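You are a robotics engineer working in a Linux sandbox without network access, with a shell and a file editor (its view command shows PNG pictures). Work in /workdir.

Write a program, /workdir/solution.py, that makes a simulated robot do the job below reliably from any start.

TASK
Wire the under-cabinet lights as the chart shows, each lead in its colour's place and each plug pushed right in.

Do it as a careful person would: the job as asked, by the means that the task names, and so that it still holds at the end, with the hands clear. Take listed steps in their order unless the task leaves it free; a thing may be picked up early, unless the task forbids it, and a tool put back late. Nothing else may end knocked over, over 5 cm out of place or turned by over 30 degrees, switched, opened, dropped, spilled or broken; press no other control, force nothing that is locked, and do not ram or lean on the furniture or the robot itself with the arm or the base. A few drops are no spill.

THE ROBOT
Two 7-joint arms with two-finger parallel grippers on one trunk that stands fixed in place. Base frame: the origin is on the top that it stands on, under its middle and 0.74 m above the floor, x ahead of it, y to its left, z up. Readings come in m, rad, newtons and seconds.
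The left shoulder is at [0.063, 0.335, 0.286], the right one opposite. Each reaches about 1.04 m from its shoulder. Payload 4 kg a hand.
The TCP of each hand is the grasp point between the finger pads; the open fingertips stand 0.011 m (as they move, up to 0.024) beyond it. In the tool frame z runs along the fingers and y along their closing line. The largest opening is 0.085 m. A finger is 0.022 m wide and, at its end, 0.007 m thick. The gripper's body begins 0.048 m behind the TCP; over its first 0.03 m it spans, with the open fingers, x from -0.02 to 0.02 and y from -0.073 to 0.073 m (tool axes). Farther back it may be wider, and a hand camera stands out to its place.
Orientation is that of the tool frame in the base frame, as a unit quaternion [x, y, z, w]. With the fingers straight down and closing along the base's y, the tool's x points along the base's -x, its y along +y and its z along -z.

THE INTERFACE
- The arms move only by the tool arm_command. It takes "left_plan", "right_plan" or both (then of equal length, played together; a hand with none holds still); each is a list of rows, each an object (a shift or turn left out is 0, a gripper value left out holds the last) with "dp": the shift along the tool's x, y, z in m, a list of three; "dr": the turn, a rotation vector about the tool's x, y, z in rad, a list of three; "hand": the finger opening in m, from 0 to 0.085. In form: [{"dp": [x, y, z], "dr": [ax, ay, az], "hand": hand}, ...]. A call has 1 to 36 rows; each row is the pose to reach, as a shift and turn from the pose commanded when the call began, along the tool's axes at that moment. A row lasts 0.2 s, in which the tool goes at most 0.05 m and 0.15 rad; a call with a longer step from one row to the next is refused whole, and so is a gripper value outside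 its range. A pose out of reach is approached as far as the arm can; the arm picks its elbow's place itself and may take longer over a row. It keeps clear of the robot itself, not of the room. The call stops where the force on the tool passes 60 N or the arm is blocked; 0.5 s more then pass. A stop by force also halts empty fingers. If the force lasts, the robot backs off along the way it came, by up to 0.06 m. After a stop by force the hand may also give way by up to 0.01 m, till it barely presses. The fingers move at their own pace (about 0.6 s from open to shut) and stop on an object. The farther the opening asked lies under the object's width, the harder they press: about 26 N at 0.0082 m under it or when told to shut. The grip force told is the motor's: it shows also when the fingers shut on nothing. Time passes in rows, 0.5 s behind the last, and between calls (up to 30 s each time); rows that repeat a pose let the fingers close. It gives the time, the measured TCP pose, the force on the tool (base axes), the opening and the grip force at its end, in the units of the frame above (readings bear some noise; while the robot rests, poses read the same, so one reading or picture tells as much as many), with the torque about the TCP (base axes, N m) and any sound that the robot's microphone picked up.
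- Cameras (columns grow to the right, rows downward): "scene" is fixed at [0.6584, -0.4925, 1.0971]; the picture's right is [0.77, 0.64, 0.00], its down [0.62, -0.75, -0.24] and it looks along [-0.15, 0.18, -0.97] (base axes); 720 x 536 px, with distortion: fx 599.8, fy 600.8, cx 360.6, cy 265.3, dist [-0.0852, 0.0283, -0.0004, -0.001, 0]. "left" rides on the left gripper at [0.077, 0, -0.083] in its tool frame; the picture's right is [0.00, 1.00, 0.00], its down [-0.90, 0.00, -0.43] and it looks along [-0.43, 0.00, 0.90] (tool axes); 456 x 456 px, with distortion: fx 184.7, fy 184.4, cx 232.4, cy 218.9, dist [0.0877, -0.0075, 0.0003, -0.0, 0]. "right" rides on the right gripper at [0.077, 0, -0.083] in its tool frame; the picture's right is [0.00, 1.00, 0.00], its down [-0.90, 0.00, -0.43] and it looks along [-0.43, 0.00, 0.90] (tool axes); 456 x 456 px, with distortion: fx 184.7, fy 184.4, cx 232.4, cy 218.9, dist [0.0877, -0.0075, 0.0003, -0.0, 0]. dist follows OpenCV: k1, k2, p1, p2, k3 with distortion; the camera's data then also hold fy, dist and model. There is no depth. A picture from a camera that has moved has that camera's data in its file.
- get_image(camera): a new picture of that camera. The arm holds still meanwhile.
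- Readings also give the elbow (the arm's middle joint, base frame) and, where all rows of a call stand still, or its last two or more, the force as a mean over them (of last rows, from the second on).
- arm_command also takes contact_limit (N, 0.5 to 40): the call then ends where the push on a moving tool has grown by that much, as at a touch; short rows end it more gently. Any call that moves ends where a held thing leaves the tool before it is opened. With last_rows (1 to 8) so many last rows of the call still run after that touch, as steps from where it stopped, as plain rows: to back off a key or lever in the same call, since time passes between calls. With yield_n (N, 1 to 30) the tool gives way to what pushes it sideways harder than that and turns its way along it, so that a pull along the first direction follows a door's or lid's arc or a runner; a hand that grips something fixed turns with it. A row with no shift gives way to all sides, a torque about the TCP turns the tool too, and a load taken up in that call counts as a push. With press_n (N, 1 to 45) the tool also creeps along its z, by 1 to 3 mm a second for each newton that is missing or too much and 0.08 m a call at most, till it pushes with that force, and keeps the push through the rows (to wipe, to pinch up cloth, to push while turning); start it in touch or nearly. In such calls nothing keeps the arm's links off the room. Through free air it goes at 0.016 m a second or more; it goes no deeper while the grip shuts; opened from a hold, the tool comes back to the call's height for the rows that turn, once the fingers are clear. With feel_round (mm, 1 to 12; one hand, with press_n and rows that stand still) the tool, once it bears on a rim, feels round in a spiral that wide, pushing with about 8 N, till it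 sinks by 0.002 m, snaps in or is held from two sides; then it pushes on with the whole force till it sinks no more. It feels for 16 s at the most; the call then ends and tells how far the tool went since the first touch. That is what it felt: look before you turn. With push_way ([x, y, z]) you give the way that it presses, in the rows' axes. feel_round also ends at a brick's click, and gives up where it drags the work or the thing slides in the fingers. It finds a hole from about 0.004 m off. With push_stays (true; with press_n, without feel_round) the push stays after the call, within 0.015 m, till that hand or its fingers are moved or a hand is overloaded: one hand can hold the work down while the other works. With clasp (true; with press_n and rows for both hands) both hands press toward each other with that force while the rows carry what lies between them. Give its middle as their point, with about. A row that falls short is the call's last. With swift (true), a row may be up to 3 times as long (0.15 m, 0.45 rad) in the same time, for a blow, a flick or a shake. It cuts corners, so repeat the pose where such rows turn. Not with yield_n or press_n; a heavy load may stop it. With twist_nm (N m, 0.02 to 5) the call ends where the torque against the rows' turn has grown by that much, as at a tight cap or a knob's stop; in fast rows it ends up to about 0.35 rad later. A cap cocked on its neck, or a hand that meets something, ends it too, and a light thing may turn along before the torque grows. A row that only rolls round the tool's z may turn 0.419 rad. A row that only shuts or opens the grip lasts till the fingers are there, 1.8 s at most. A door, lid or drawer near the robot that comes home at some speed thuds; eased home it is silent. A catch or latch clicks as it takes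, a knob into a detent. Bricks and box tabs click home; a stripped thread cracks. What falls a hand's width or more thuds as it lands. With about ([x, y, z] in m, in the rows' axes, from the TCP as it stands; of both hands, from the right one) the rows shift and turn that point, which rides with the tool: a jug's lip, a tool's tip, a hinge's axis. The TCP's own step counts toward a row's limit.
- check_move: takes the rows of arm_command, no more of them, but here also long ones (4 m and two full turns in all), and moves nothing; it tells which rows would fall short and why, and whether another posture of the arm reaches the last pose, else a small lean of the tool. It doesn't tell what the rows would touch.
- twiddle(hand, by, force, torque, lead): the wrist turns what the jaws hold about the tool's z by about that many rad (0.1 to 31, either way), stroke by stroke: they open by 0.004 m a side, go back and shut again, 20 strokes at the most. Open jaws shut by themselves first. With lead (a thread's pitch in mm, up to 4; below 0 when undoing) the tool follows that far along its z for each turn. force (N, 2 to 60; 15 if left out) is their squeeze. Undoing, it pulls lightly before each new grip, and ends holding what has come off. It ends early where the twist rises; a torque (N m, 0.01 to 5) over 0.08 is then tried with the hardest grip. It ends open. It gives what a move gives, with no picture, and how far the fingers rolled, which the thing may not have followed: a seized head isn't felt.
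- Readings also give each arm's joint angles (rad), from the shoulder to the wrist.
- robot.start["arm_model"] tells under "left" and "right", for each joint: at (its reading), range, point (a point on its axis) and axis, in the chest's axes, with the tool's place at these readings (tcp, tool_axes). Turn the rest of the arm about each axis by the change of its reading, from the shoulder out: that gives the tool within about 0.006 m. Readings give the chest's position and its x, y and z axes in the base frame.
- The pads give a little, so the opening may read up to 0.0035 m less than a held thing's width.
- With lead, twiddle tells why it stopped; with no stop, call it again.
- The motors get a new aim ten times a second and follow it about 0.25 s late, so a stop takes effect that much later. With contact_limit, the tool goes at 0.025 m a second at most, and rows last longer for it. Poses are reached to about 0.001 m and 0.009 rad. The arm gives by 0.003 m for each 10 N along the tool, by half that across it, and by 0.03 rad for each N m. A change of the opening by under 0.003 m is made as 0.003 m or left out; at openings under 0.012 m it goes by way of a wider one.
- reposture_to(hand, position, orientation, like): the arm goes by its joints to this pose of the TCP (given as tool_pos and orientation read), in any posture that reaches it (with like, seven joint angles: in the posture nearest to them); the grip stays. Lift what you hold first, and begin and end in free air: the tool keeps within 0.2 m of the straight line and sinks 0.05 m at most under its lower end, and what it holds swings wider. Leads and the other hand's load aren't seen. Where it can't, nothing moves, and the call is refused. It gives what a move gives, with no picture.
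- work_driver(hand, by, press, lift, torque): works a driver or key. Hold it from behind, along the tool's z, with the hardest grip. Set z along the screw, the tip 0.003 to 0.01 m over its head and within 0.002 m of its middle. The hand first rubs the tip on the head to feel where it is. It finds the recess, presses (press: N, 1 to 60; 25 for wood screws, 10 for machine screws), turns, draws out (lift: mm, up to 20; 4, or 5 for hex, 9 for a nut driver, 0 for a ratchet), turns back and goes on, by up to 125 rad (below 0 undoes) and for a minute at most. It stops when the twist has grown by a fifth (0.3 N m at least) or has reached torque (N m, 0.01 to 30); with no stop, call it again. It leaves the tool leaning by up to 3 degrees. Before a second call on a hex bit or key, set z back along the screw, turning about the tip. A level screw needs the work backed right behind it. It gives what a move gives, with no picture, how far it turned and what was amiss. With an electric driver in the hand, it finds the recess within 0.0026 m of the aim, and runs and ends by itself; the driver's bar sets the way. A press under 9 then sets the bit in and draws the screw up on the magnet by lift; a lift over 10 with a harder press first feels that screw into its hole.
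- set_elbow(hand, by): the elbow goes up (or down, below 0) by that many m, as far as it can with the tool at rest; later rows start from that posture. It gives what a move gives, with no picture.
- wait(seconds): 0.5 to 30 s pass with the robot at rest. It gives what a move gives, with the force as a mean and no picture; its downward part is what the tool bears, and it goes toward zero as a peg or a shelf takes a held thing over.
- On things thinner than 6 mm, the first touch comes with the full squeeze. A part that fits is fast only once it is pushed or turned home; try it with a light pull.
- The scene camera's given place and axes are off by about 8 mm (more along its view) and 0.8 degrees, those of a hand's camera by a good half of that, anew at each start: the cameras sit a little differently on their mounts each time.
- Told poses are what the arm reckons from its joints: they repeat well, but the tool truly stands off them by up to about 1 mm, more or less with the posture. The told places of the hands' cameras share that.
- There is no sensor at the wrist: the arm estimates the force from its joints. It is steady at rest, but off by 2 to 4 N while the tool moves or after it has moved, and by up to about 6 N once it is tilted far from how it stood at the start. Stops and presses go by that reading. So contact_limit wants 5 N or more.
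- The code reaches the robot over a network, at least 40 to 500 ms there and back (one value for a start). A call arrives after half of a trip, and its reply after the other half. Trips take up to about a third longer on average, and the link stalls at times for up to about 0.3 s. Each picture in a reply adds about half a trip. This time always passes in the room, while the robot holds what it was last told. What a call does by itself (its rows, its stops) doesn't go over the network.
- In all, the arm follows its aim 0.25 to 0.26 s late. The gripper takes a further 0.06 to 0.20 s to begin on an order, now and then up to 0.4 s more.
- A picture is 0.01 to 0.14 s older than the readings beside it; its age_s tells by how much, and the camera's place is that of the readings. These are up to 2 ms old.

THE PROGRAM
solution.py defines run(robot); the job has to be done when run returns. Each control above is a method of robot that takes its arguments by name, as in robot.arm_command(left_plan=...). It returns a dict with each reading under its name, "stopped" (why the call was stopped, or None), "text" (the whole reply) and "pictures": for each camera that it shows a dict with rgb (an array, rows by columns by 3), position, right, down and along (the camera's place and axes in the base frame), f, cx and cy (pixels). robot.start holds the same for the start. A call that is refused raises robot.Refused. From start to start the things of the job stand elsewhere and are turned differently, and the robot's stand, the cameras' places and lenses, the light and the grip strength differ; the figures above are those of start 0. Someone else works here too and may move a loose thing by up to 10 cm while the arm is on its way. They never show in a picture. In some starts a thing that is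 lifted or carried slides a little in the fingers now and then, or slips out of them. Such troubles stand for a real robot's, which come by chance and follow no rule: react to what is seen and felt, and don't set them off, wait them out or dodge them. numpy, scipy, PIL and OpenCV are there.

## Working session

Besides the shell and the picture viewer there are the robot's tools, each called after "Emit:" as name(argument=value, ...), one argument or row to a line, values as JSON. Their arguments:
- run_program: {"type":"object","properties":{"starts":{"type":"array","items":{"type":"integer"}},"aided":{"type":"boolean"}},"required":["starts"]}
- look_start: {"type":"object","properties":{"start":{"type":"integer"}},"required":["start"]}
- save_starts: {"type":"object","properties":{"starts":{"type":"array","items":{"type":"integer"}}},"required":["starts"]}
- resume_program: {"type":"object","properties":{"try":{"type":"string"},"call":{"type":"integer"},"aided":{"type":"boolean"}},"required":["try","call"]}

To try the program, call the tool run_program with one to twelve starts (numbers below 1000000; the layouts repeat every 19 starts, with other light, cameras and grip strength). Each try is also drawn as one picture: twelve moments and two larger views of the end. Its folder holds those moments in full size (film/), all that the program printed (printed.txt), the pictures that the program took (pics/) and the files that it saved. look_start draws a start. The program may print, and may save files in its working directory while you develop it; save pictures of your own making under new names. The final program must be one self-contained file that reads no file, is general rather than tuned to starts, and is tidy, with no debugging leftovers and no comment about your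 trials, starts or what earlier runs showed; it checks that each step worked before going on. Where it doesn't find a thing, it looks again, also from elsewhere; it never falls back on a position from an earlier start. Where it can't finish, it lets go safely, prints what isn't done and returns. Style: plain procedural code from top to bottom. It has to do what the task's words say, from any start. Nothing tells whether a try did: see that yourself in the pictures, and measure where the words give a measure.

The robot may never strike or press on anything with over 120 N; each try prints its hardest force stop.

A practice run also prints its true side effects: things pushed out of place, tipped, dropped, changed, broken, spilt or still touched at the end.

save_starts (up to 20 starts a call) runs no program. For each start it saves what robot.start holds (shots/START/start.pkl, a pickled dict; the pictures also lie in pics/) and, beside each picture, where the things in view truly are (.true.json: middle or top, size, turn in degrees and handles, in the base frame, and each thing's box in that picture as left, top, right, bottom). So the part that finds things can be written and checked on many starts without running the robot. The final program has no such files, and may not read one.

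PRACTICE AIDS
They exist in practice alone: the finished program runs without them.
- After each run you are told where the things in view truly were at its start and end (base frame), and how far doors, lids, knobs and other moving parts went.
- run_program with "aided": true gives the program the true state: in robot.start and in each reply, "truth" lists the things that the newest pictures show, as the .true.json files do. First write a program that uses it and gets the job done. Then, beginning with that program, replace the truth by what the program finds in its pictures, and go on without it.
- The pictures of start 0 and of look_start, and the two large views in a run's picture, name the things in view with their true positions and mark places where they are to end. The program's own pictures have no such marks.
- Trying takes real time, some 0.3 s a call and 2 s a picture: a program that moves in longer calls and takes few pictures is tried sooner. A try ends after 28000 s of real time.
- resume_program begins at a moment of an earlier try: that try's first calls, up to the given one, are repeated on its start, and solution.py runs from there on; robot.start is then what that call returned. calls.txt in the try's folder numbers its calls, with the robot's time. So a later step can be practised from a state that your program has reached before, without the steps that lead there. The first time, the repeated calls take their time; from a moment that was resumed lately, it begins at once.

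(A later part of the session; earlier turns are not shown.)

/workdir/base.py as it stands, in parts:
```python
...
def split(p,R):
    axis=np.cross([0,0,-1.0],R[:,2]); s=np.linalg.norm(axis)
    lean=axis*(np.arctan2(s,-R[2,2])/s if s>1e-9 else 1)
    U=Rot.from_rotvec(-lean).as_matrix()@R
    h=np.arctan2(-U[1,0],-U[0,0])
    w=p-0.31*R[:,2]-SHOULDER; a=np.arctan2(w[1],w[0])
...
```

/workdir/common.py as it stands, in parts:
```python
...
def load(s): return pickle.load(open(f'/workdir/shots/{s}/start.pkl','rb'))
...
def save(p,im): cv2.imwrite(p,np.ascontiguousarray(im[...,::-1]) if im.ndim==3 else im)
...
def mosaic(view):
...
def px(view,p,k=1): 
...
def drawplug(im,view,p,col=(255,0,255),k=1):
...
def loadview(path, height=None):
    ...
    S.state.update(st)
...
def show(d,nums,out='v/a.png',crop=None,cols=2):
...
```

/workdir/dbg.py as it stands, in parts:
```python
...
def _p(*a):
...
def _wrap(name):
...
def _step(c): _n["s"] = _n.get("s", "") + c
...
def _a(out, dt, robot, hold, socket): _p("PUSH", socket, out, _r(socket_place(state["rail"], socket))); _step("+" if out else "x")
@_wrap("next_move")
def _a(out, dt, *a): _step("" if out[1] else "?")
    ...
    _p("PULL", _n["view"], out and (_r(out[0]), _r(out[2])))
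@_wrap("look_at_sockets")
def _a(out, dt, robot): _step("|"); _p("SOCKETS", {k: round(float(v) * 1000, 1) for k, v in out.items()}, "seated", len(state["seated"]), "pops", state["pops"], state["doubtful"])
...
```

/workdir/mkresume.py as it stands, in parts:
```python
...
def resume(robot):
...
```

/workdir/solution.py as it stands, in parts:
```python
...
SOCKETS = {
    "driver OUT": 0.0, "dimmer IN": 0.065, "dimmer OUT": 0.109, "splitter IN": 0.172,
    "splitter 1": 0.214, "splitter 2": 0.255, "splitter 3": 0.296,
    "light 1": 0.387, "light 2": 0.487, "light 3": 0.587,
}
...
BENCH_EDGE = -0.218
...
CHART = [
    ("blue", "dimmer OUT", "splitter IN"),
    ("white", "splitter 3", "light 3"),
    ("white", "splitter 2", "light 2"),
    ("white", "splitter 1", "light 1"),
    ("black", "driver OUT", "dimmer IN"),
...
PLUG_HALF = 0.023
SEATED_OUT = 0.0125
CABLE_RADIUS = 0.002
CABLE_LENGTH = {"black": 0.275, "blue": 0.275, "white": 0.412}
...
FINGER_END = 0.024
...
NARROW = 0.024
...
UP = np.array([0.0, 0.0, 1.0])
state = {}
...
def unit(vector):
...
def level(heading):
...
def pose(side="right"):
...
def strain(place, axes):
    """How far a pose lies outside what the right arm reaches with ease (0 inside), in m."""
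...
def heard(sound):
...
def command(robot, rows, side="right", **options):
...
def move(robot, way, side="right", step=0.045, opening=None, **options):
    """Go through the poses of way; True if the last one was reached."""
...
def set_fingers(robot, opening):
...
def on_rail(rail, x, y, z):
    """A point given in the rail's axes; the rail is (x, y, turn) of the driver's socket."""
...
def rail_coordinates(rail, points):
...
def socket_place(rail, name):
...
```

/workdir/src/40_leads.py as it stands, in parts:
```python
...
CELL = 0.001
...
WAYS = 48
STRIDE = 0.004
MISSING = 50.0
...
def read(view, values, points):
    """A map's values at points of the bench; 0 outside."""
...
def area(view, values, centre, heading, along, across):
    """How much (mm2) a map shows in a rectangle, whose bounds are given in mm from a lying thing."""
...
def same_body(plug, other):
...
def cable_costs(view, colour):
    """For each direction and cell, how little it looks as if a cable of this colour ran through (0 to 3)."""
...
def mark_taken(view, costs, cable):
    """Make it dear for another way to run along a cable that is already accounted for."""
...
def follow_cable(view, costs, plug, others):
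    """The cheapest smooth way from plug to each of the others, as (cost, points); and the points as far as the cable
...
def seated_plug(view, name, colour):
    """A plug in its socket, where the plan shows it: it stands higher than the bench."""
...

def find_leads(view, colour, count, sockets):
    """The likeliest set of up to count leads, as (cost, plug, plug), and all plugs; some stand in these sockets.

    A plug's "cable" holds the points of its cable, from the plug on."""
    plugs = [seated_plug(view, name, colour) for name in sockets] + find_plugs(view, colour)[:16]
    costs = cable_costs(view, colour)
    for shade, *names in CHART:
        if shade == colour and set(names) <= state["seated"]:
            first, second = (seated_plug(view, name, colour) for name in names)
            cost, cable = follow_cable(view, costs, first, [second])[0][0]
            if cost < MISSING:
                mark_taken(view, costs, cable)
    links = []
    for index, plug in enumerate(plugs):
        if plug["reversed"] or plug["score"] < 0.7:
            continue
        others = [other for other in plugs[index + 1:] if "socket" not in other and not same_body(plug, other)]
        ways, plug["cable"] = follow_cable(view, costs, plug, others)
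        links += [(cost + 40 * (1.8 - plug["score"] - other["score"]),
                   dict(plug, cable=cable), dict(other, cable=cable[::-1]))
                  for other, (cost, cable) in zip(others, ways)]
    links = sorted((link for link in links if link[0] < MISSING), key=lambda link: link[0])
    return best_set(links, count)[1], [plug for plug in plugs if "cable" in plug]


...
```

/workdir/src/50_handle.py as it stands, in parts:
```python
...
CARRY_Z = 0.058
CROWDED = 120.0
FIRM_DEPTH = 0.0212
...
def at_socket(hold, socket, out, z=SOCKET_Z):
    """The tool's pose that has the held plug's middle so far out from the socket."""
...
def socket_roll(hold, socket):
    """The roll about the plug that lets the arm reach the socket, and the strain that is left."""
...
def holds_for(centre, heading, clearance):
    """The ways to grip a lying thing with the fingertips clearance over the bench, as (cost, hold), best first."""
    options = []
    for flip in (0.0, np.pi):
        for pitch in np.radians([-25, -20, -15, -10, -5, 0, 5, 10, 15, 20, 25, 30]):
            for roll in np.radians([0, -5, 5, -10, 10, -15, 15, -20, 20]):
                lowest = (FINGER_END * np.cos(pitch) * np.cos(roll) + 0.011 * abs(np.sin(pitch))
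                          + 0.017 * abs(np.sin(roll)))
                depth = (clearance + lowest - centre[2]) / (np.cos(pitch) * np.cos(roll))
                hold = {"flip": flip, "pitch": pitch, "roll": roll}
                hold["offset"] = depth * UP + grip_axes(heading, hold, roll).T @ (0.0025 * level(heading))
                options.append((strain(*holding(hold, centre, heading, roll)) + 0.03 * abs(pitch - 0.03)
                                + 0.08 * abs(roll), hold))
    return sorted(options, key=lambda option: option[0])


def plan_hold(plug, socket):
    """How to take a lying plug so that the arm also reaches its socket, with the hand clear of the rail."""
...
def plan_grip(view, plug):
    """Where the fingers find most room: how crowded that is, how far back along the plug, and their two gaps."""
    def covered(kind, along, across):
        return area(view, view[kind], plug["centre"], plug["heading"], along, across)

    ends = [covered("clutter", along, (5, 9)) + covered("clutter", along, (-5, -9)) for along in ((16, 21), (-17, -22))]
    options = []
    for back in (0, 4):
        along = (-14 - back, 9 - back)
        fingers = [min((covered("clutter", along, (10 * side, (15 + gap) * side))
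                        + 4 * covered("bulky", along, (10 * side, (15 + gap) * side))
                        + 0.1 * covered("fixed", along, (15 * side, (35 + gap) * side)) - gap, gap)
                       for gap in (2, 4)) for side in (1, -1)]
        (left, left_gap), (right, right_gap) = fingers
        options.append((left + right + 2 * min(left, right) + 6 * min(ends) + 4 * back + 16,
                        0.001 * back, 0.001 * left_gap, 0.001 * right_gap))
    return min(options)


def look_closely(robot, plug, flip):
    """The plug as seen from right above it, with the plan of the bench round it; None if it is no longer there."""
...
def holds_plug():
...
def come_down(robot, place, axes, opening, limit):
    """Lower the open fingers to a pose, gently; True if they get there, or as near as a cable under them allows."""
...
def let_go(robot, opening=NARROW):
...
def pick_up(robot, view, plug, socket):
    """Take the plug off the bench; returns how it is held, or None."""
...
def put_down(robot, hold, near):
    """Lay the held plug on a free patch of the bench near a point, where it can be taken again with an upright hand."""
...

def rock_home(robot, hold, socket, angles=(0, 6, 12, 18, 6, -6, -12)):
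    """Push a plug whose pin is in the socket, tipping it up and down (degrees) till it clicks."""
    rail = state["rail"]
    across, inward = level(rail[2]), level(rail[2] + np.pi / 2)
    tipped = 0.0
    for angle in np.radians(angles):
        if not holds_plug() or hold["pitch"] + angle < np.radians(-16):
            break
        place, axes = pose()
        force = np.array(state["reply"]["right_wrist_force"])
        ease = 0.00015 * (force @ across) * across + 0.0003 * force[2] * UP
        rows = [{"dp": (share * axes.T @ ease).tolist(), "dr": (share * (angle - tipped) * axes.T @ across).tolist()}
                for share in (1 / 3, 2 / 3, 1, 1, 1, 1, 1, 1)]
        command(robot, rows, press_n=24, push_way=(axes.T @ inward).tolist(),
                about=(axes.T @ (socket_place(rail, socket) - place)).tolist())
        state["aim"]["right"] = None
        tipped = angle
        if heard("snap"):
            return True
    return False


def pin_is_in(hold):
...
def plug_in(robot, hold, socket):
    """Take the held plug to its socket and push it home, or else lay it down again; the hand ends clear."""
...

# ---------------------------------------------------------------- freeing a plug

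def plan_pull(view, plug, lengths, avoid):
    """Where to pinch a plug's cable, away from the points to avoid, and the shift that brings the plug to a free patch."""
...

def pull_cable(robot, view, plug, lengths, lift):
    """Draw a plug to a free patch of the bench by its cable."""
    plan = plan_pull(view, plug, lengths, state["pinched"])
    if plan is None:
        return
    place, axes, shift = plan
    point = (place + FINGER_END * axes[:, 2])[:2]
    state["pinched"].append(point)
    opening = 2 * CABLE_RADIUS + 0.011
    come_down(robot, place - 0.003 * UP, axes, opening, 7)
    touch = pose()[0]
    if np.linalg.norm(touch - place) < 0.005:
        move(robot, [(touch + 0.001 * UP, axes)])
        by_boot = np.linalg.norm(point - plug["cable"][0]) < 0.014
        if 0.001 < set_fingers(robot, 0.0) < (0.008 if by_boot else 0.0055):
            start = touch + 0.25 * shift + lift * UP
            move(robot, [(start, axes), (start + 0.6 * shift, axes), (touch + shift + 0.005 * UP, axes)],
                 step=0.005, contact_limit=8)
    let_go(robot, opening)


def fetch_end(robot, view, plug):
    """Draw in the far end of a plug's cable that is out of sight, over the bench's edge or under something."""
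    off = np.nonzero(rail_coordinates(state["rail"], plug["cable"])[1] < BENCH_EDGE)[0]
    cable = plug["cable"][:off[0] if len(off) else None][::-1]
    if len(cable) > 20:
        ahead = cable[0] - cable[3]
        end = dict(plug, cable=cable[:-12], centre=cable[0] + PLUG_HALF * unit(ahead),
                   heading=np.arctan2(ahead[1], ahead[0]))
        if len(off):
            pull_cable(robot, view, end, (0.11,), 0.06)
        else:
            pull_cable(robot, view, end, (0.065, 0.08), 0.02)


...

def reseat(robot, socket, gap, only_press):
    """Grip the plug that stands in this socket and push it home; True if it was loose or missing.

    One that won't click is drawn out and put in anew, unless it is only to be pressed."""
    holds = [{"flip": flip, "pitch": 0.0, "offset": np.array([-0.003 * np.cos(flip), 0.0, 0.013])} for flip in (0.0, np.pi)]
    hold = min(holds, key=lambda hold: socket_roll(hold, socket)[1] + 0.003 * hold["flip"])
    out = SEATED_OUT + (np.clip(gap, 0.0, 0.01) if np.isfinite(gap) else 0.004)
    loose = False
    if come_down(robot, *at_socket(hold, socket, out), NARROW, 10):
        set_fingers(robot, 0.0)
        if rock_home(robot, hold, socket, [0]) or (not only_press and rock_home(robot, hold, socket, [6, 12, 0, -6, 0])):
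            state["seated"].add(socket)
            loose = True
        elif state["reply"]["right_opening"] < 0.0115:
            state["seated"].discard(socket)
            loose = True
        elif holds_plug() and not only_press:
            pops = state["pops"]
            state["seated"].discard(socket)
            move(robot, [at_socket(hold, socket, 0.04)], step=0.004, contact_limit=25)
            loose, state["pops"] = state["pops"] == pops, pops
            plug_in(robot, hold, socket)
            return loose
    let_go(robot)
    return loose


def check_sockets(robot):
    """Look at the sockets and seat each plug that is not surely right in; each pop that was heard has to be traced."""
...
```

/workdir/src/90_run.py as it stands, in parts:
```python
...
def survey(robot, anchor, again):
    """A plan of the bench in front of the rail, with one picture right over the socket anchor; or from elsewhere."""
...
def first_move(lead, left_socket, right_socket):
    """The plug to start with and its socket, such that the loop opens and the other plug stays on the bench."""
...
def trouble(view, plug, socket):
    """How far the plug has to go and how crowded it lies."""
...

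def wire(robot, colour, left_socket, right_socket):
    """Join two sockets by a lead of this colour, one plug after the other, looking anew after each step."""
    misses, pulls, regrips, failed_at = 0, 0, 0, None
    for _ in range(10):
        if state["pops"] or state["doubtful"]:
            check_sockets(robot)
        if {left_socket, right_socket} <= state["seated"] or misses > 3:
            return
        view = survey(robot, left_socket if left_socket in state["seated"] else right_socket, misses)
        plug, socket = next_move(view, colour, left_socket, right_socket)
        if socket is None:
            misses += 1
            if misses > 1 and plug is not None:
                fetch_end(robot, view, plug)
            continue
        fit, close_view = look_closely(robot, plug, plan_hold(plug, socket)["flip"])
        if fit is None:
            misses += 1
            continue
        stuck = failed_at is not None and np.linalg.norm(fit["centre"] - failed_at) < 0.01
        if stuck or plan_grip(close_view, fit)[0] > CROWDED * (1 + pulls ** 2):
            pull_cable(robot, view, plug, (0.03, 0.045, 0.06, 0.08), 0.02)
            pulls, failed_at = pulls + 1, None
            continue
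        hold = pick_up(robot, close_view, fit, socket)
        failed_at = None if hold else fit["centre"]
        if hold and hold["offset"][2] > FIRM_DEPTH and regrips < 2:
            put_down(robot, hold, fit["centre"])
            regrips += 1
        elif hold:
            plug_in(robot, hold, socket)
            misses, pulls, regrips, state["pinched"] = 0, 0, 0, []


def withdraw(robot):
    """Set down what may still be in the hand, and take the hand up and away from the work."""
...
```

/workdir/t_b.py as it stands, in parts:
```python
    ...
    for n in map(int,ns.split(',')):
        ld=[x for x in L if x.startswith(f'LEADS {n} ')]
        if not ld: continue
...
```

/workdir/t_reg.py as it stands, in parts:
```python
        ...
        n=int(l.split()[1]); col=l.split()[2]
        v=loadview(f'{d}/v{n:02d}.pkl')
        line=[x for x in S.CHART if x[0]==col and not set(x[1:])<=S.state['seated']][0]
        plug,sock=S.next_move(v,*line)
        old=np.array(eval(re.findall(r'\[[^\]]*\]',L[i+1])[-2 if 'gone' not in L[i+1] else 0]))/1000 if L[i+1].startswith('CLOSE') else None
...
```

View /workdir/v/a.png

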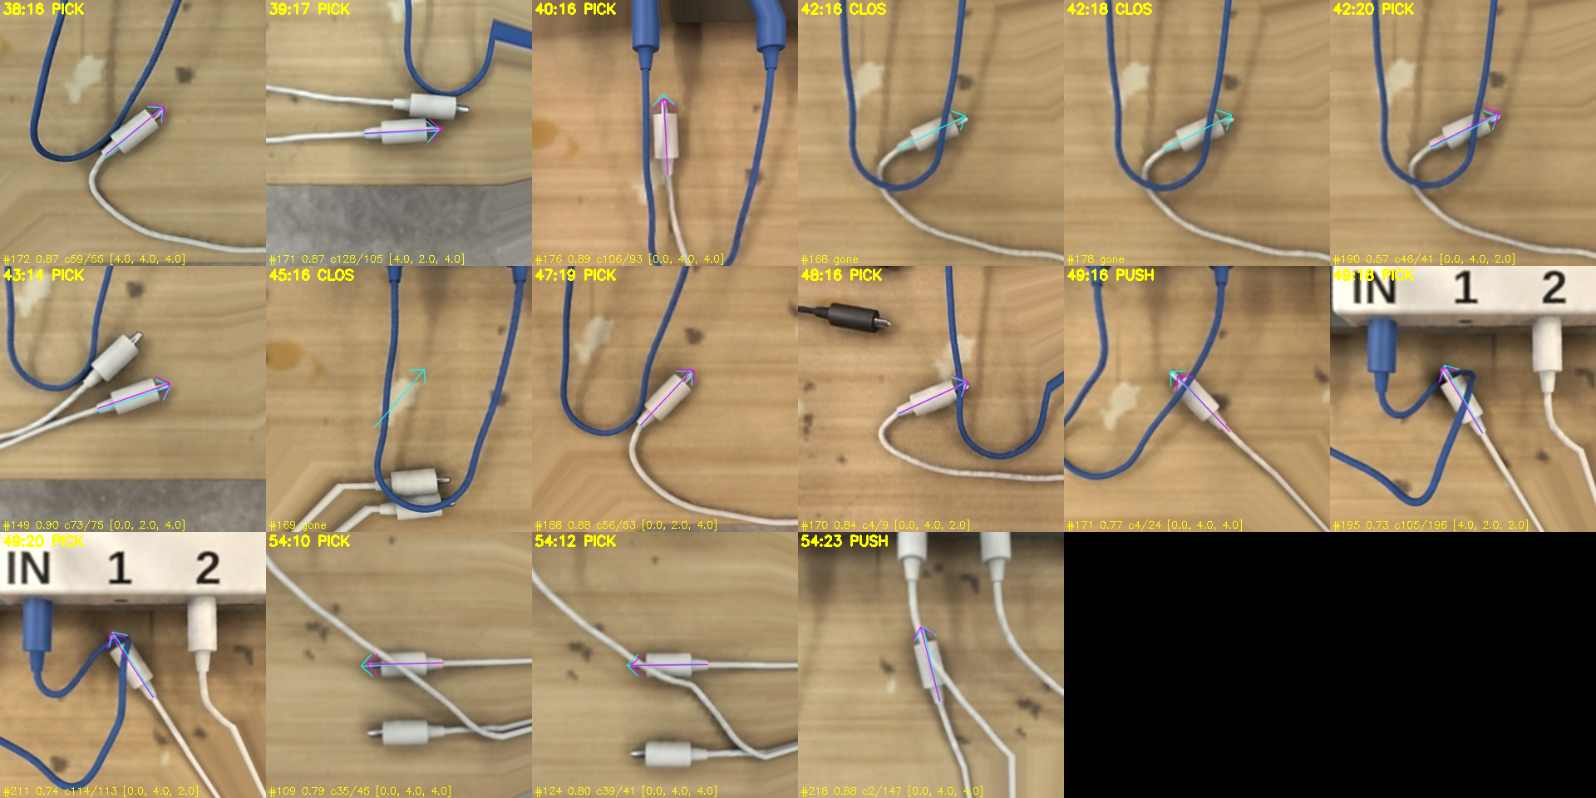

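```bash
cd /workdir && python3 - <<'E'
from common import *
s=load(7); m=s['arm_model']['right']
for k,v in m.items():
    if isinstance(v,list) and isinstance(v[0],dict):
        for j in v: print(j)
    else: print(k,v)
E
grep -n "LEADS 27\|LEADS 25\|LEADS 13 " -B2 runs/018_start45/log.txt | cut -c1-120;  grep -n "LEADS 16 " -B2 runs/018_start52/log.txt | cut -c1-120
```

```text
at [1.83382, -0.71873, 1.18072, 1.75982, 0.65851, 1.67482, 2.4583]
range [[-3.05433, 3.05433], [-2.19911, 2.19911], [-3.05433, 3.05433], [0.03491, 2.53073], [-3.05433, 3.05433], [-2.04204, 2.04204], [-3.05433, 3.05433]]
point [[0.06, -0.33, -0.1283], [0.0652, -0.3286, 0.0], [0.1074, -0.4607, 0.1584], [0.1399, -0.5908, 0.3206], [0.2973, -0.4564, 0.3462], [0.3789, -0.3899, 0.3573], [0.3789, -0.3896, 0.1899]]
axis [[0.0, 0.0, 1.0], [-0.9656, -0.26, 0.0], [-0.1712, 0.6358, -0.7526], [-0.5482, 0.5733, 0.609], [-0.7719, -0.6271, -0.1045], [-0.6306, 0.7761, 0.0005], [-0.0002, -0.0007, 1.0]]
slides [False, False, False, False, False, False, False]
tcp [0.3789, -0.3895, 0.0478]
tool_axes [[-1.0, 0.0009, -0.0002], [0.0009, 1.0, 0.0007], [0.0002, 0.0007, -1.0]]
130-  #145 t=337 survey [664.0, -357.0, 177.3] F [0.0, 1.0, -0.4] o 0.0245 0.0 q3 0.23
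131-  #147 t=338 survey [830.0, -358.3, 167.7] F [0.2, 0.8, -0.4] o 0.0245 0.0 q3 0.227
132:LEADS 13 white 1 []  4.6s
--
214-  #249 t=523 survey [663.1, -357.7, 175.5] F [0.5, 0.3, -0.4] o 0.0239 0.0 q3 0.471
215-  #251 t=524 survey [829.9, -358.4, 167.8] F [-0.5, 0.2, -0.2] o 0.0239 0.0 q3 0.454
216:LEADS 25 white 1 []  6.2s
--
233-  #269 t=574 survey [441.9, -356.1, 176.8] F [2.5, -0.3, 0.5] o 0.0245 0.1 q3 0.405
234-  #271 t=576 survey [293.2, -356.4, 172.8] F [0.9, -0.1, 1.4] o 0.0245 0.1 q3 0.398
235:LEADS 27 white 1 ['light 1']  6.7s
150-  #167 t=395 survey [713.4, -408.6, 177.0] F [0.1, 0.1, -1.1] o 0.0245 0.0 q3 -0.096
151-  #169 t=397 survey [863.0, -408.5, 162.1] F [-2.2, -0.8, -2.7] o 0.0245 0.1 q3 -0.12
152:LEADS 16 white 1 []  5.0s
```

```bash
cd /workdir && python3 - <<'E'
import re
def sub(f,a,b):
    s=open(f).read(); assert s.count(a)==1,(f,a,s.count(a)); open(f,'w').write(s.replace(a,b))
def subdef(f,name,new):
    s=open(f).read(); m=re.search(r'def '+name+r'\(.*?\n\n\n',s,re.S); open(f,'w').write(s.replace(m.group(0),new.strip('\n')+'\n\n\n' if new else ''))
L='src/40_leads.py'; H='src/50_handle.py'; R='src/90_run.py'
sub(L,'''def find_leads(view, colour, count, sockets):''','''def loose_costs(view, colour):
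    """The cable costs, with the leads that are already wired made dear."""
    costs = cable_costs(view, colour)
    for shade, *names in CHART:
        if shade == colour and set(names) <= state["seated"]:
            first, second = (seated_plug(view, name, colour) for name in names)
            cost, cable = follow_cable(view, costs, first, [second])[0][0]
            if cost < MISSING:
                mark_taken(view, costs, cable)
    return costs


def far_end(plug):
    """Where the other plug would be if it lay at the last point seen of this plug's cable."""
    cable = plug["cable"][::-1]
    ahead = unit(cable[0] - cable[3])
    return {"colour": plug["colour"], "cable": cable, "centre": cable[0] + PLUG_HALF * ahead,
            "heading": np.arctan2(ahead[1], ahead[0])}


def hangs(plug):
    """Whether the plug's cable goes out of sight over the bench's edge."""
    return rail_coordinates(state["rail"], plug["cable"][-1])[1] < BENCH_EDGE + 0.02


def stray_cable(view, colour):
    """One end of the longest loose cable of this colour, found without its plugs; None if there is none."""
    costs = loose_costs(view, colour)
    likely = ((costs.min(axis=0) < 0.1) * view["clutter"]).astype(np.float32)
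    seeds = likely * cv2.blur(likely, (31, 31))
    ends = []
    for _ in range(4):
        row, column = np.unravel_index(seeds.argmax(), seeds.shape)
        heading = costs[:, row, column].argmin() * 2 * np.pi / WAYS
        end = {"colour": colour, "heading": heading,
               "centre": view["origin"] + CELL * np.array([column, row]) + 2 * PLUG_HALF * level(heading)[:2]}
        cv2.circle(seeds, (int(column), int(row)), 20, 0, -1)
        for _ in range(2):
            cable = follow_cable(view, costs, end, [])[1]
            if len(cable) > 3:
                end = far_end(dict(end, cable=cable))
                cv2.polylines(seeds, [np.rint((cable - view["origin"]) / CELL).astype(np.int32)], False, 0, 11)
        if len(cable) * STRIDE > 0.4 * CABLE_LENGTH[colour]:
            ends.append(end)
    return max(ends, key=lambda end: len(end["cable"]), default=None)


def find_leads(view, colour, count, sockets):''')
sub(L,'''    costs = cable_costs(view, colour)
    for shade, *names in CHART:
        if shade == colour and set(names) <= state["seated"]:
            first, second = (seated_plug(view, name, colour) for name in names)
            cost, cable = follow_cable(view, costs, first, [second])[0][0]
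            if cost < MISSING:
                mark_taken(view, costs, cable)
    links = []
''','''    costs = loose_costs(view, colour)
    links = []
''')
sub(H,'''    options = []
    for back in (0, 4):''','''    on_top = sum(covered(colour, (-14, 22 if colour == "blue" else 11), (-4, 4))
                 for colour in ("white", "blue") if colour != plug["colour"])
    options = []
    for back in (0, 4):''')
sub(H,'6 * min(ends) + 4 * back + 16,','6 * min(ends) + 4 * on_top + 4 * back + 16,')
subdef(H,'rock_home','''
def ease_off(robot):
    """After a push the arm's aim lies beyond the hand: creep back till it barely presses."""
    inward = level(state["rail"][2] + np.pi / 2)
    if np.array(state["reply"]["right_wrist_force"]) @ inward < -5:
        command(robot, [{}] * 6, press_n=2, push_way=(pose()[1].T @ inward).tolist())
    state["aim"]["right"] = None


def rock_home(robot, hold, socket, angles=(0, 6, 12, 18, 6, -6, -12)):
    """Push a plug whose pin is in the socket, tipping it up and down (degrees) till it clicks."""
    rail = state["rail"]
    across, inward = level(rail[2]), level(rail[2] + np.pi / 2)
    tipped, clicked = 0.0, False
    for angle in np.radians(angles):
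        if clicked or not holds_plug() or hold["pitch"] + angle < np.radians(-16):
            break
        place, axes = pose()
        force = np.array(state["reply"]["right_wrist_force"])
        give = 0.00015 * (force @ across) * across + 0.0003 * force[2] * UP
        rows = [{"dp": (share * axes.T @ give).tolist(), "dr": (share * (angle - tipped) * axes.T @ across).tolist()}
                for share in (1 / 3, 2 / 3, 1, 1, 1, 1, 1, 1)]
        command(robot, rows, press_n=24, push_way=(axes.T @ inward).tolist(),
                about=(axes.T @ (socket_place(rail, socket) - place)).tolist())
        tipped, clicked = angle, heard("snap") > 0
    ease_off(robot)
    return clicked
''')
sub(H,'''    state["aim"]["right"] = None
    return bool(heard("snap")) or (pin_is_in(hold) and rock_home(robot, hold, socket))
''','''    clicked = heard("snap") > 0
    if not clicked and pin_is_in(hold):
        return rock_home(robot, hold, socket)
    ease_off(robot)
    return clicked
''')
sub(H,'''# ---------------------------------------------------------------- freeing a plug
''','''def grip_seated(robot, socket, gap):
    """Close the fingers where the plug stands in this socket; returns the hold, or None if they can't get there."""
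    holds = [{"flip": flip, "pitch": 0.0, "offset": np.array([-0.003 * np.cos(flip), 0.0, 0.013])}
             for flip in (0.0, np.pi)]
    hold = min(holds, key=lambda hold: socket_roll(hold, socket)[1] + 0.003 * hold["flip"])
    if not come_down(robot, *at_socket(hold, socket, SEATED_OUT + gap), NARROW, 10):
        return None
    set_fingers(robot, 0.0)
    return hold


def draw_out(robot, hold, socket):
    """Pull the held plug out of its socket; True if it had been fast."""
    pops = state["pops"]
    state["seated"].discard(socket)
    move(robot, [at_socket(hold, socket, 0.04)], step=0.004, contact_limit=25)
    was_fast, state["pops"] = state["pops"] > pops, pops
    return was_fast


# ---------------------------------------------------------------- freeing a plug
''')
subdef(H,'pull_cable','''
def pull_cable(robot, view, plug, lengths):
    """Draw a plug to a free patch of the bench by its cable."""
    plan = plan_pull(view, plug, lengths, state["pinched"])
    if plan is None:
        return
    place, axes, shift = plan
    point = (place + FINGER_END * axes[:, 2])[:2]
    state["pinched"].append(point)
    opening = 2 * CABLE_RADIUS + 0.011
    come_down(robot, place - 0.003 * UP, axes, opening, 7)
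    touch = pose()[0]
    if np.linalg.norm(touch - place) < 0.005:
        move(robot, [(touch + 0.001 * UP, axes)])
        by_boot = np.linalg.norm(point - plug["cable"][0]) < 0.014
        if 0.001 < set_fingers(robot, 0.0) < (0.008 if by_boot else 0.0055):
            start = touch + 0.25 * shift + 0.02 * UP
            move(robot, [(start, axes), (start + 0.6 * shift, axes), (touch + shift + 0.005 * UP, axes)],
                 step=0.005, contact_limit=8)
    let_go(robot, opening)
''')
subdef(H,'fetch_end','''
def haul_in(robot, view, plug):
    """Draw a seated plug out, lift it till its lead hangs from it, lay the lead along the rail and plug it in again."""
    rail, socket, length = state["rail"], plug["socket"], CABLE_LENGTH[plug["colour"]]
    hold = grip_seated(robot, socket, 0.0)
    if hold is None or not holds_plug():
        state["doubtful"].add(socket)
        let_go(robot)
        return
    draw_out(robot, hold, socket)
    low, axes = at_socket(hold, socket, 0.04, CARRY_Z + 0.02)
    options = []
    for aside in length * np.outer([-1, 1], np.arange(0.4, 0.81, 0.05)).ravel():
        top = np.r_[(low + aside * level(rail[2]))[:2], length + 0.03]
        landing = on_rail(rail, SOCKETS[socket] + aside, -0.09, 0.0)[:2]
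        options.append((area(view, view["clutter"], landing, rail[2], (-40, 40), (-35, 35))
                        + 20000 * strain(top, axes) - 500 * abs(aside), aside, top))
    _, aside, top = min(options, key=lambda option: option[0])
    if move(robot, [(low, axes), (top, axes)], step=0.005, contact_limit=8):
        arc = [(low + aside * (1 - np.sin(angle)) * level(rail[2]) + (top[2] - low[2]) * np.cos(angle) * UP, axes)
               for angle in np.radians(np.arange(15, 91, 15))]
        move(robot, arc, step=0.015)
    plug_in(robot, hold, socket)


def fetch_end(robot, view, plug, tries):
    """Bring out the far end of a plug's cable, which lies under something or hangs over the bench's edge."""
    if "socket" in plug and (hangs(plug) or tries > 1):
        haul_in(robot, view, plug)
    elif len(plug["cable"]) > 20:
        end = far_end(plug)
        pull_cable(robot, view, dict(end, cable=end["cable"][:-12]), (0.065, 0.08))
''')
subdef(H,'reseat','''
def reseat(robot, socket, gap, only_press):
    """Grip the plug that stands in this socket and push it home; True if it was loose or missing.

    One that won't click is drawn out and put in anew, unless it is only to be pressed."""
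    hold = grip_seated(robot, socket, np.clip(gap, 0.0, 0.01) if np.isfinite(gap) else 0.004)
    loose = False
    if hold and state["reply"]["right_opening"] < 0.0115:
        state["seated"].discard(socket)
        loose = True
    elif hold and rock_home(robot, hold, socket, [0] if only_press else [0, 6, 12, 0, -6, 0]):
        state["seated"].add(socket)
        loose = True
    elif hold and holds_plug() and not only_press:
        loose = not draw_out(robot, hold, socket)
        plug_in(robot, hold, socket)
        return loose
    let_go(robot)
    return loose
''')
subdef(R,'next_move','''
def next_move(view, colour, left_socket, right_socket, misses):
    """The plug to take next for this line of the chart and its socket.

    Where it isn't found: the end of the lead from which a cable runs to it, if there is one, and None."""
    lines = [names for shade, *names in CHART if shade == colour and not set(names) <= state["seated"]]
    in_use = [name for names in lines for name in names if name in state["seated"]]
    leads, plugs = find_leads(view, colour, len(lines), in_use)
    sure = [lead for lead in leads if lead[0] < (35 if len(leads) == len(lines) else 18)]
    likely = [plug for lead in leads for plug in lead[1:] if plug["score"] > 0.65] + plugs
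    spare = [plug for plug in likely if "socket" not in plug and len(plug["cable"]) > 10
             and not any(same_body(plug, other) for lead in sure for other in lead[1:])]
    for seated, socket in ((left_socket, right_socket), (right_socket, left_socket)):
        if seated in state["seated"]:
            found = [lead[2] for lead in sure if lead[1].get("socket") == seated]
            found += spare if len(sure) == len(lines) - 1 else []
            if found:
                return found[0], socket
            return next(plug for plug in plugs if plug.get("socket") == seated), None
    moves = [first_move(lead, left_socket, right_socket) for lead in sure if "socket" not in lead[1]]
    if moves:
        return min(moves, key=lambda move: trouble(view, *move))
    if not spare:
        return stray_cable(view, colour), None
    plug = max(spare, key=lambda plug: len(plug["cable"]))
    alone = len(in_use) == len(sure) and (misses > 2 or hangs(plug))
    return plug, right_socket if alone else None
''')
subdef(R,'wire','''
def wire(robot, colour, left_socket, right_socket):
    """Join two sockets by a lead of this colour, one plug after the other, looking anew after each step."""
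    misses, pulls, regrips, failed_at = 0, 0, 0, np.full(2, np.inf)
    for _ in range(14):
        if state["pops"] or state["doubtful"]:
            check_sockets(robot)
        if {left_socket, right_socket} <= state["seated"] or misses > 4:
            return
        view = survey(robot, left_socket if left_socket in state["seated"] else right_socket, misses)
        plug, socket = next_move(view, colour, left_socket, right_socket, misses)
        if socket is None:
            if misses > 0 and plug is not None:
                fetch_end(robot, view, plug, misses - 1)
            misses += 1
            continue
        stuck = np.linalg.norm(plug["centre"] - failed_at) < 0.01
        fit, close_view = (None, None) if stuck else look_closely(robot, plug, plan_hold(plug, socket)["flip"])
        if stuck or (fit and plan_grip(close_view, fit)[0] > CROWDED * (1 + pulls ** 2)):
            pull_cable(robot, view, plug, (0.03, 0.045, 0.06, 0.08))
            pulls, failed_at = pulls + 1, np.full(2, np.inf)
            continue
        hold = pick_up(robot, close_view, fit, socket) if fit else None
        if hold is None:
            failed_at = plug["centre"]
        elif hold["offset"][2] > FIRM_DEPTH and regrips < 2:
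            put_down(robot, hold, fit["centre"])
            regrips, failed_at = regrips + 1, np.full(2, np.inf)
        else:
            plug_in(robot, hold, socket)
            misses, pulls, regrips, failed_at, state["pinched"] = 0, 0, 0, np.full(2, np.inf), []
''')
sub('dbg.py','''@_wrap("look_at_sockets")''','''@_wrap("haul_in")
def _a(out, dt, *a): _step("H"); _p("HAUL")
@_wrap("stray_cable")
def _a(out, dt, *a): _step("s" if out else ""); _p("STRAY", out and len(out["cable"]), f"{dt:.1f}s")
@_wrap("look_at_sockets")''')
sub('t_reg.py','S.next_move(v,*line)','S.next_move(v,*line,0)')
E
./build.sh dbg.py && cat > t_st.py <<'E'
from common import *
import solution as S, sys, time
ims=[]
for spec in sys.argv[1:]:
    d,ns=spec.split(':'); d='runs/'+d; L=open(d+'/log.txt').read().split('\n')
    for n in map(int,ns.split(',')):
        ld=[x for x in L if x.startswith(f'LEADS {n} ')][0]; col=ld.split()[2]
        v=loadview(f'{d}/v{n:02d}.pkl'); t=time.time()
        line=[x for x in S.CHART if x[0]==col and not set(x[1:])<=S.state['seated']][0]
        p,sock=S.next_move(v,*line,1); t=time.time()-t
        im=mosaic(v)
        if p:
            for q in p['cable'][::2]: cv2.circle(im,px(v,q),1,(255,0,0),-1)
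            drawplug(im,v,dict({'score':0},**p))
            if sock is None and not ('socket' in p and S.hangs(p)):
                e=S.far_end(p); o=S.plan_pull(v,dict(e,cable=e['cable'][:-12]),(0.065,0.08),[]); tip=o[0]+S.FINGER_END*o[1][:,2]
                cv2.arrowedLine(im,px(v,tip),px(v,tip+o[2]),(0,0,255),2)
        im=np.ascontiguousarray(im[:,110:890] if col=='white' else im[:,0:780])
        cv2.putText(im,f"{d[-7:]}:{n} {t:.0f}s {sock} {p and S.hangs(p)}",(3,272),0,0.5,(255,255,0),1); ims.append(im)
while len(ims)%2: ims.append(ims[0]*0)
save('v/a.png',np.vstack([np.hstack(ims[k:k+2]) for k in range(0,len(ims),2)]))
E
python3 t_st.py 018_start45:13,14,15,25,27,28 018_start52:16,17,18 017_start34:22
```

```text
(no output)
```

View /workdir/v/a.png

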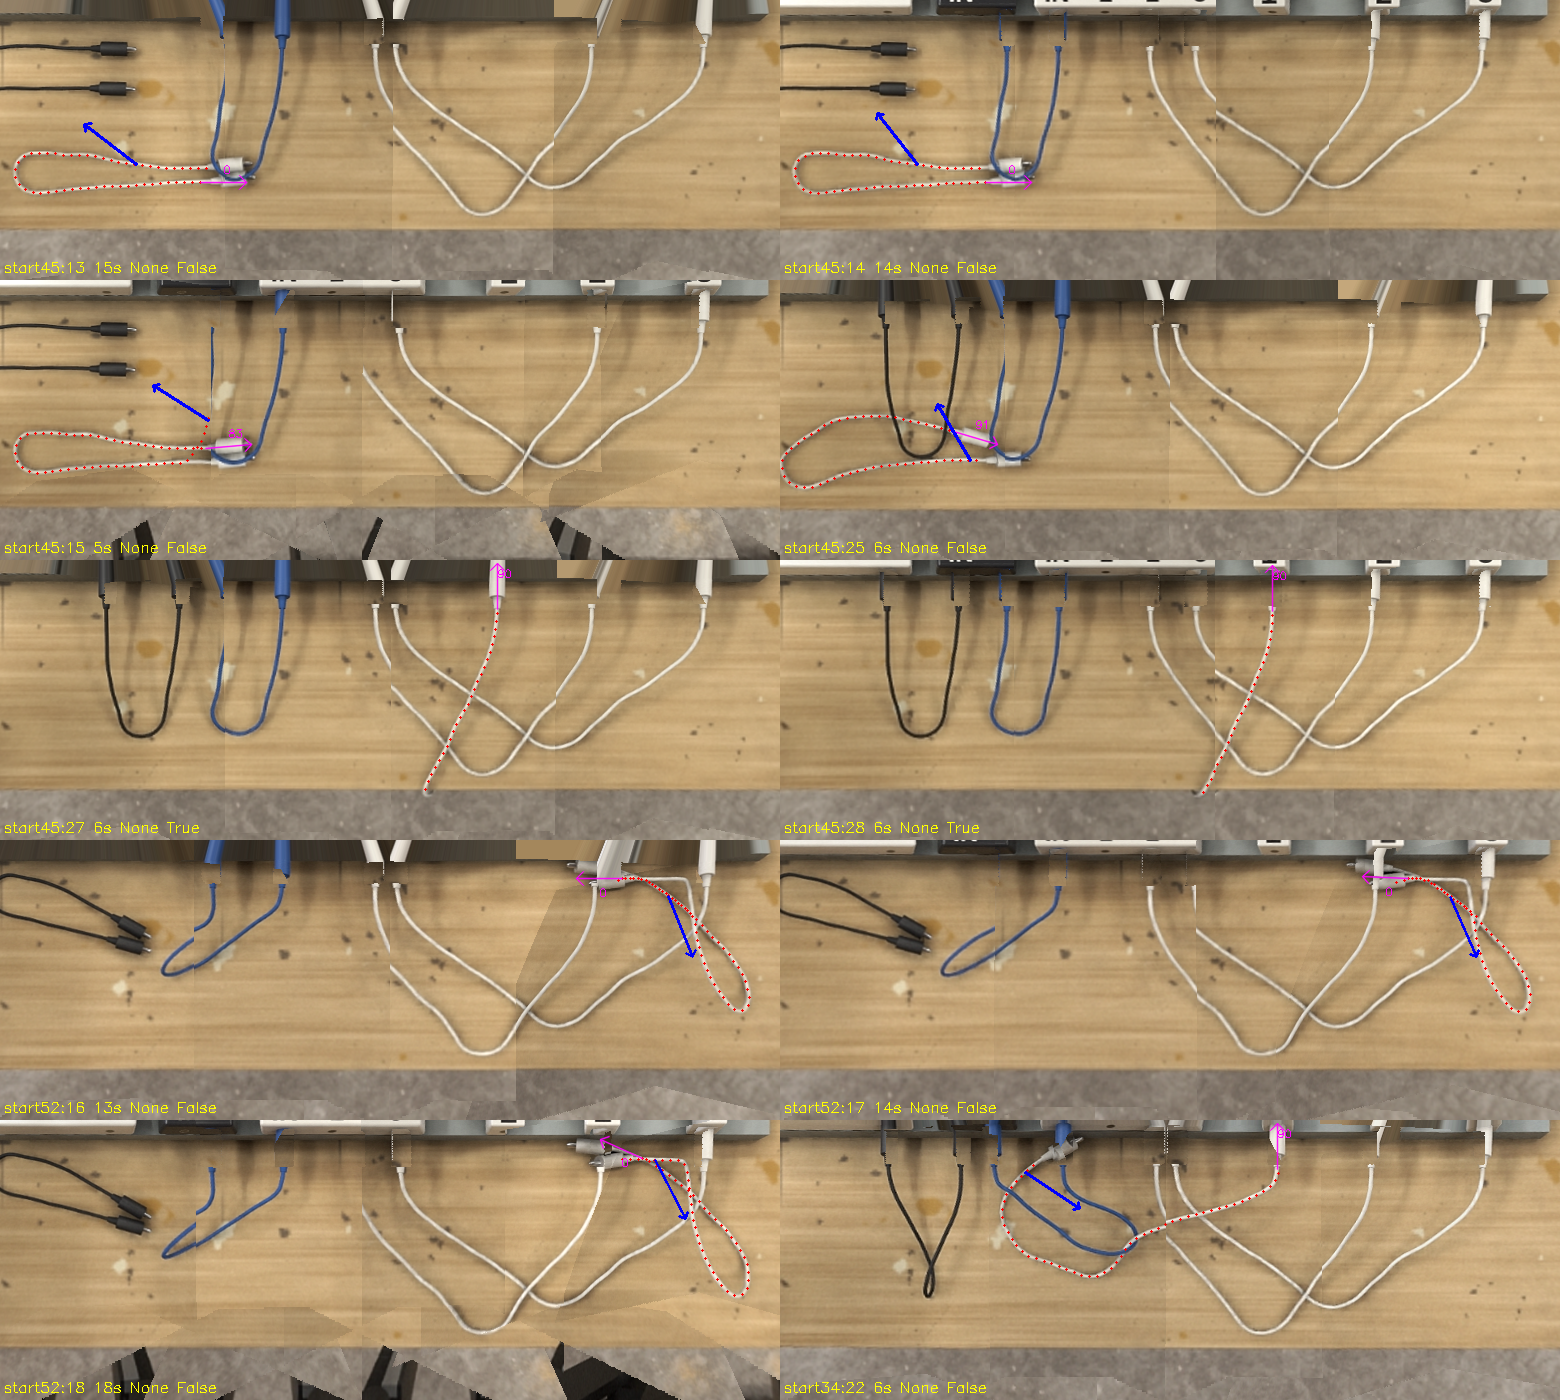

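```bash
cd /workdir && python3 - <<'E'
def sub(f,a,b):
    s=open(f).read(); assert s.count(a)==1,(f,a,s.count(a)); open(f,'w').write(s.replace(a,b))
R='src/90_run.py'
sub(R,'''    likely = [plug for lead in leads for plug in lead[1:] if plug["score"] > 0.65] + plugs
    spare = [plug for plug in likely if "socket" not in plug and len(plug["cable"]) > 10
''','''    spare = [plug for plug in plugs if "socket" not in plug and len(plug["cable"]) > 10
''')
sub(R,'''            found += spare if len(sure) == len(lines) - 1 else []
''','''            if len(sure) == len(lines) - 1:
                found += [lead[2] for lead in leads if lead[1].get("socket") == seated and lead[2]["score"] > 0.65]
                found += spare
''')
E
cat > exp5.py <<'E'
def _run(robot):
    resume(robot)
    for line in CHART:
        if line[0] == "white": wire(robot, *line)
    check_sockets(robot)
    withdraw(robot)
    print(len(state["seated"]))
E
python3 mkresume.py 018_start45 27 && ./build.sh dbg.py resume_state.py exp5.py
```

```text
(no output)
```

Emit:
resume_program(
  try="018_start45",
  call=272,
)

```text
start 45: the program ran to its end; ended at 759 s after 93 calls; force stops 0; side effects: none; picture: runs/021_start45/film.png
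truly, at the start (base frame, m): black lead middle [0.192, -0.233, 0.003]; black plug middle [0.28, -0.255, 0.007], turned 102.0 degrees; black plug middle [0.282, -0.215, 0.007], turned -97.0 degrees; blue lead middle [0.439, -0.242, 0.003]; blue plug middle [0.527, -0.264, 0.007], turned 97.0 degrees; blue plug middle [0.528, -0.225, 0.007], turned -105.0 degrees; white lead middle [0.813, -0.229, 0.002]; white plug middle [0.691, -0.258, 0.007], turned 97.0 degrees; white plug middle [0.688, -0.218, 0.007], turned -90.0 degrees; white lead middle [0.275, -0.332, 0.002]; white plug middle [0.4, -0.342, 0.007], turned 97.0 degrees; white plug middle [0.397, -0.303, 0.007], turned -90.0 degrees; white lead middle [0.615, -0.344, 0.002]; white plug middle [0.492, -0.372, 0.007], turned 97.0 degrees; white plug middle [0.49, -0.331, 0.007], turned -91.0 degrees; wiring chart middle [0.632, 0.03, 0.133], turned 1.0 degrees
truly, at the end (base frame, m): black lead middle [0.309, -0.286, 0.018]; black plug middle [0.343, -0.199, 0.031], turned 6.0 degrees; black plug middle [0.278, -0.199, 0.031], turned 10.0 degrees; blue lead middle [0.411, -0.285, 0.016]; blue plug middle [0.45, -0.199, 0.031], turned 9.0 degrees; blue plug middle [0.387, -0.199, 0.031], turned 147.0 degrees; white lead middle [0.72, -0.294, 0.015]; white plug middle [0.574, -0.199, 0.032], turned -9.0 degrees; white plug middle [0.865, -0.199, 0.032], turned -5.0 degrees; white lead middle [0.571, -0.311, 0.021]; white plug middle [0.492, -0.199, 0.032], turned 0.0 degrees; white plug middle [0.665, -0.198, 0.031], turned 4.0 degrees; white lead middle [0.649, -0.307, 0.015]; white plug middle [0.533, -0.199, 0.032], turned -9.0 degrees; white plug middle [0.765, -0.199, 0.031], turned -20.0 degrees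; leaflet middle [0.54, 0.271, 0.133], turned 180.0 degrees
10
STEPS ??+Hc+|
```

```bash
cd /workdir && grep -A16 "LEADS 2 " runs/021_start45/log.txt | cut -c1-170; python3 -c "
from common import *
show('021_start45',[2,3,4,5,6,7],crop=(100,890))
a=cv2.imread('v/a.png'); f=cv2.imread('runs/021_start45/film.png'); print(f.shape); f=cv2.resize(f,(a.shape[1],int(f.shape[0]*a.shape[1]/f.shape[1]))); cv2.imwrite('v/a.png',np.vstack([a,f[:f.shape[0]*2//3]]))"
```

```text
LEADS 2 white 1 ['light 1']  6.0s
  #17 t=607 come_down [602.7, -224.8, 130.7] F [0.0, 0.4, -0.8] o 0.0245 0.2 q3 0.817
  #18 t=608 come_down [664.5, -201.4, 94.6] F [0.6, 0.7, 1.6] o 0.0245 0.2 q3 0.874
  #19 t=611 come_down [664.1, -201.4, 44.2] F [-0.7, -0.2, 1.3] o 0.0245 0.0 q3 0.857
  #20 t=612 grip_seated [664.5, -201.6, 44.1] F [0.5, -0.5, 1.0] o 0.0137 27.0 q3 0.857
  #21 t=614 draw_out [664.2, -228.3, 44.3] F [0.8, 0.8, 0.3] o 0.0137 27.9 q3 0.85 heard: pop
  #22 t=618 haul_in [643.4, -228.4, 136.1] F [2.2, -0.1, -1.5] o 0.0137 27.7 q3 0.916
  #23 t=623 haul_in [600.7, -227.9, 227.0] F [0.8, -0.4, -0.6] o 0.0137 27.2 q3 0.99
  #24 t=628 haul_in [558.0, -227.5, 316.4] F [0.9, -0.6, -0.9] o 0.0137 27.9 q3 1.065
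  #25 t=632 haul_in [516.3, -227.7, 406.6] F [-0.7, -0.5, 0.7] o 0.0137 27.8 q3 1.091
  #26 t=634 haul_in [499.5, -228.1, 442.6] F [1.1, 0.1, -0.3] o 0.0137 27.3 q3 1.093
  #27 t=639 haul_in [647.7, -227.8, 238.2] F [0.5, 0.6, 0.5] o 0.0137 27.8 q3 0.974
  #28 t=642 haul_in [664.0, -228.8, 90.4] F [0.8, -0.1, 1.5] o 0.0137 27.3 q3 0.901
  #29 t=644 carry [663.8, -229.3, 44.0] F [1.7, 0.2, 1.1] o 0.0137 28.0 q3 0.881
  #30 t=646 push_in [663.7, -216.4, 44.0] F [1.4, -0.6, 0.5] o 0.0137 27.5 q3 0.88
  #31 t=651 push_in [664.6, -196.0, 44.1] F [0.4, -1.5, 0.4] o 0.0137 27.8 q3 0.925 the right tool went since the first touch: [0.0003, 0.0126, -0.0001] heard: snap stopp
PUSH light 1 True [664.1, -184.7, 31.0]
(1000, 1280, 3)
```

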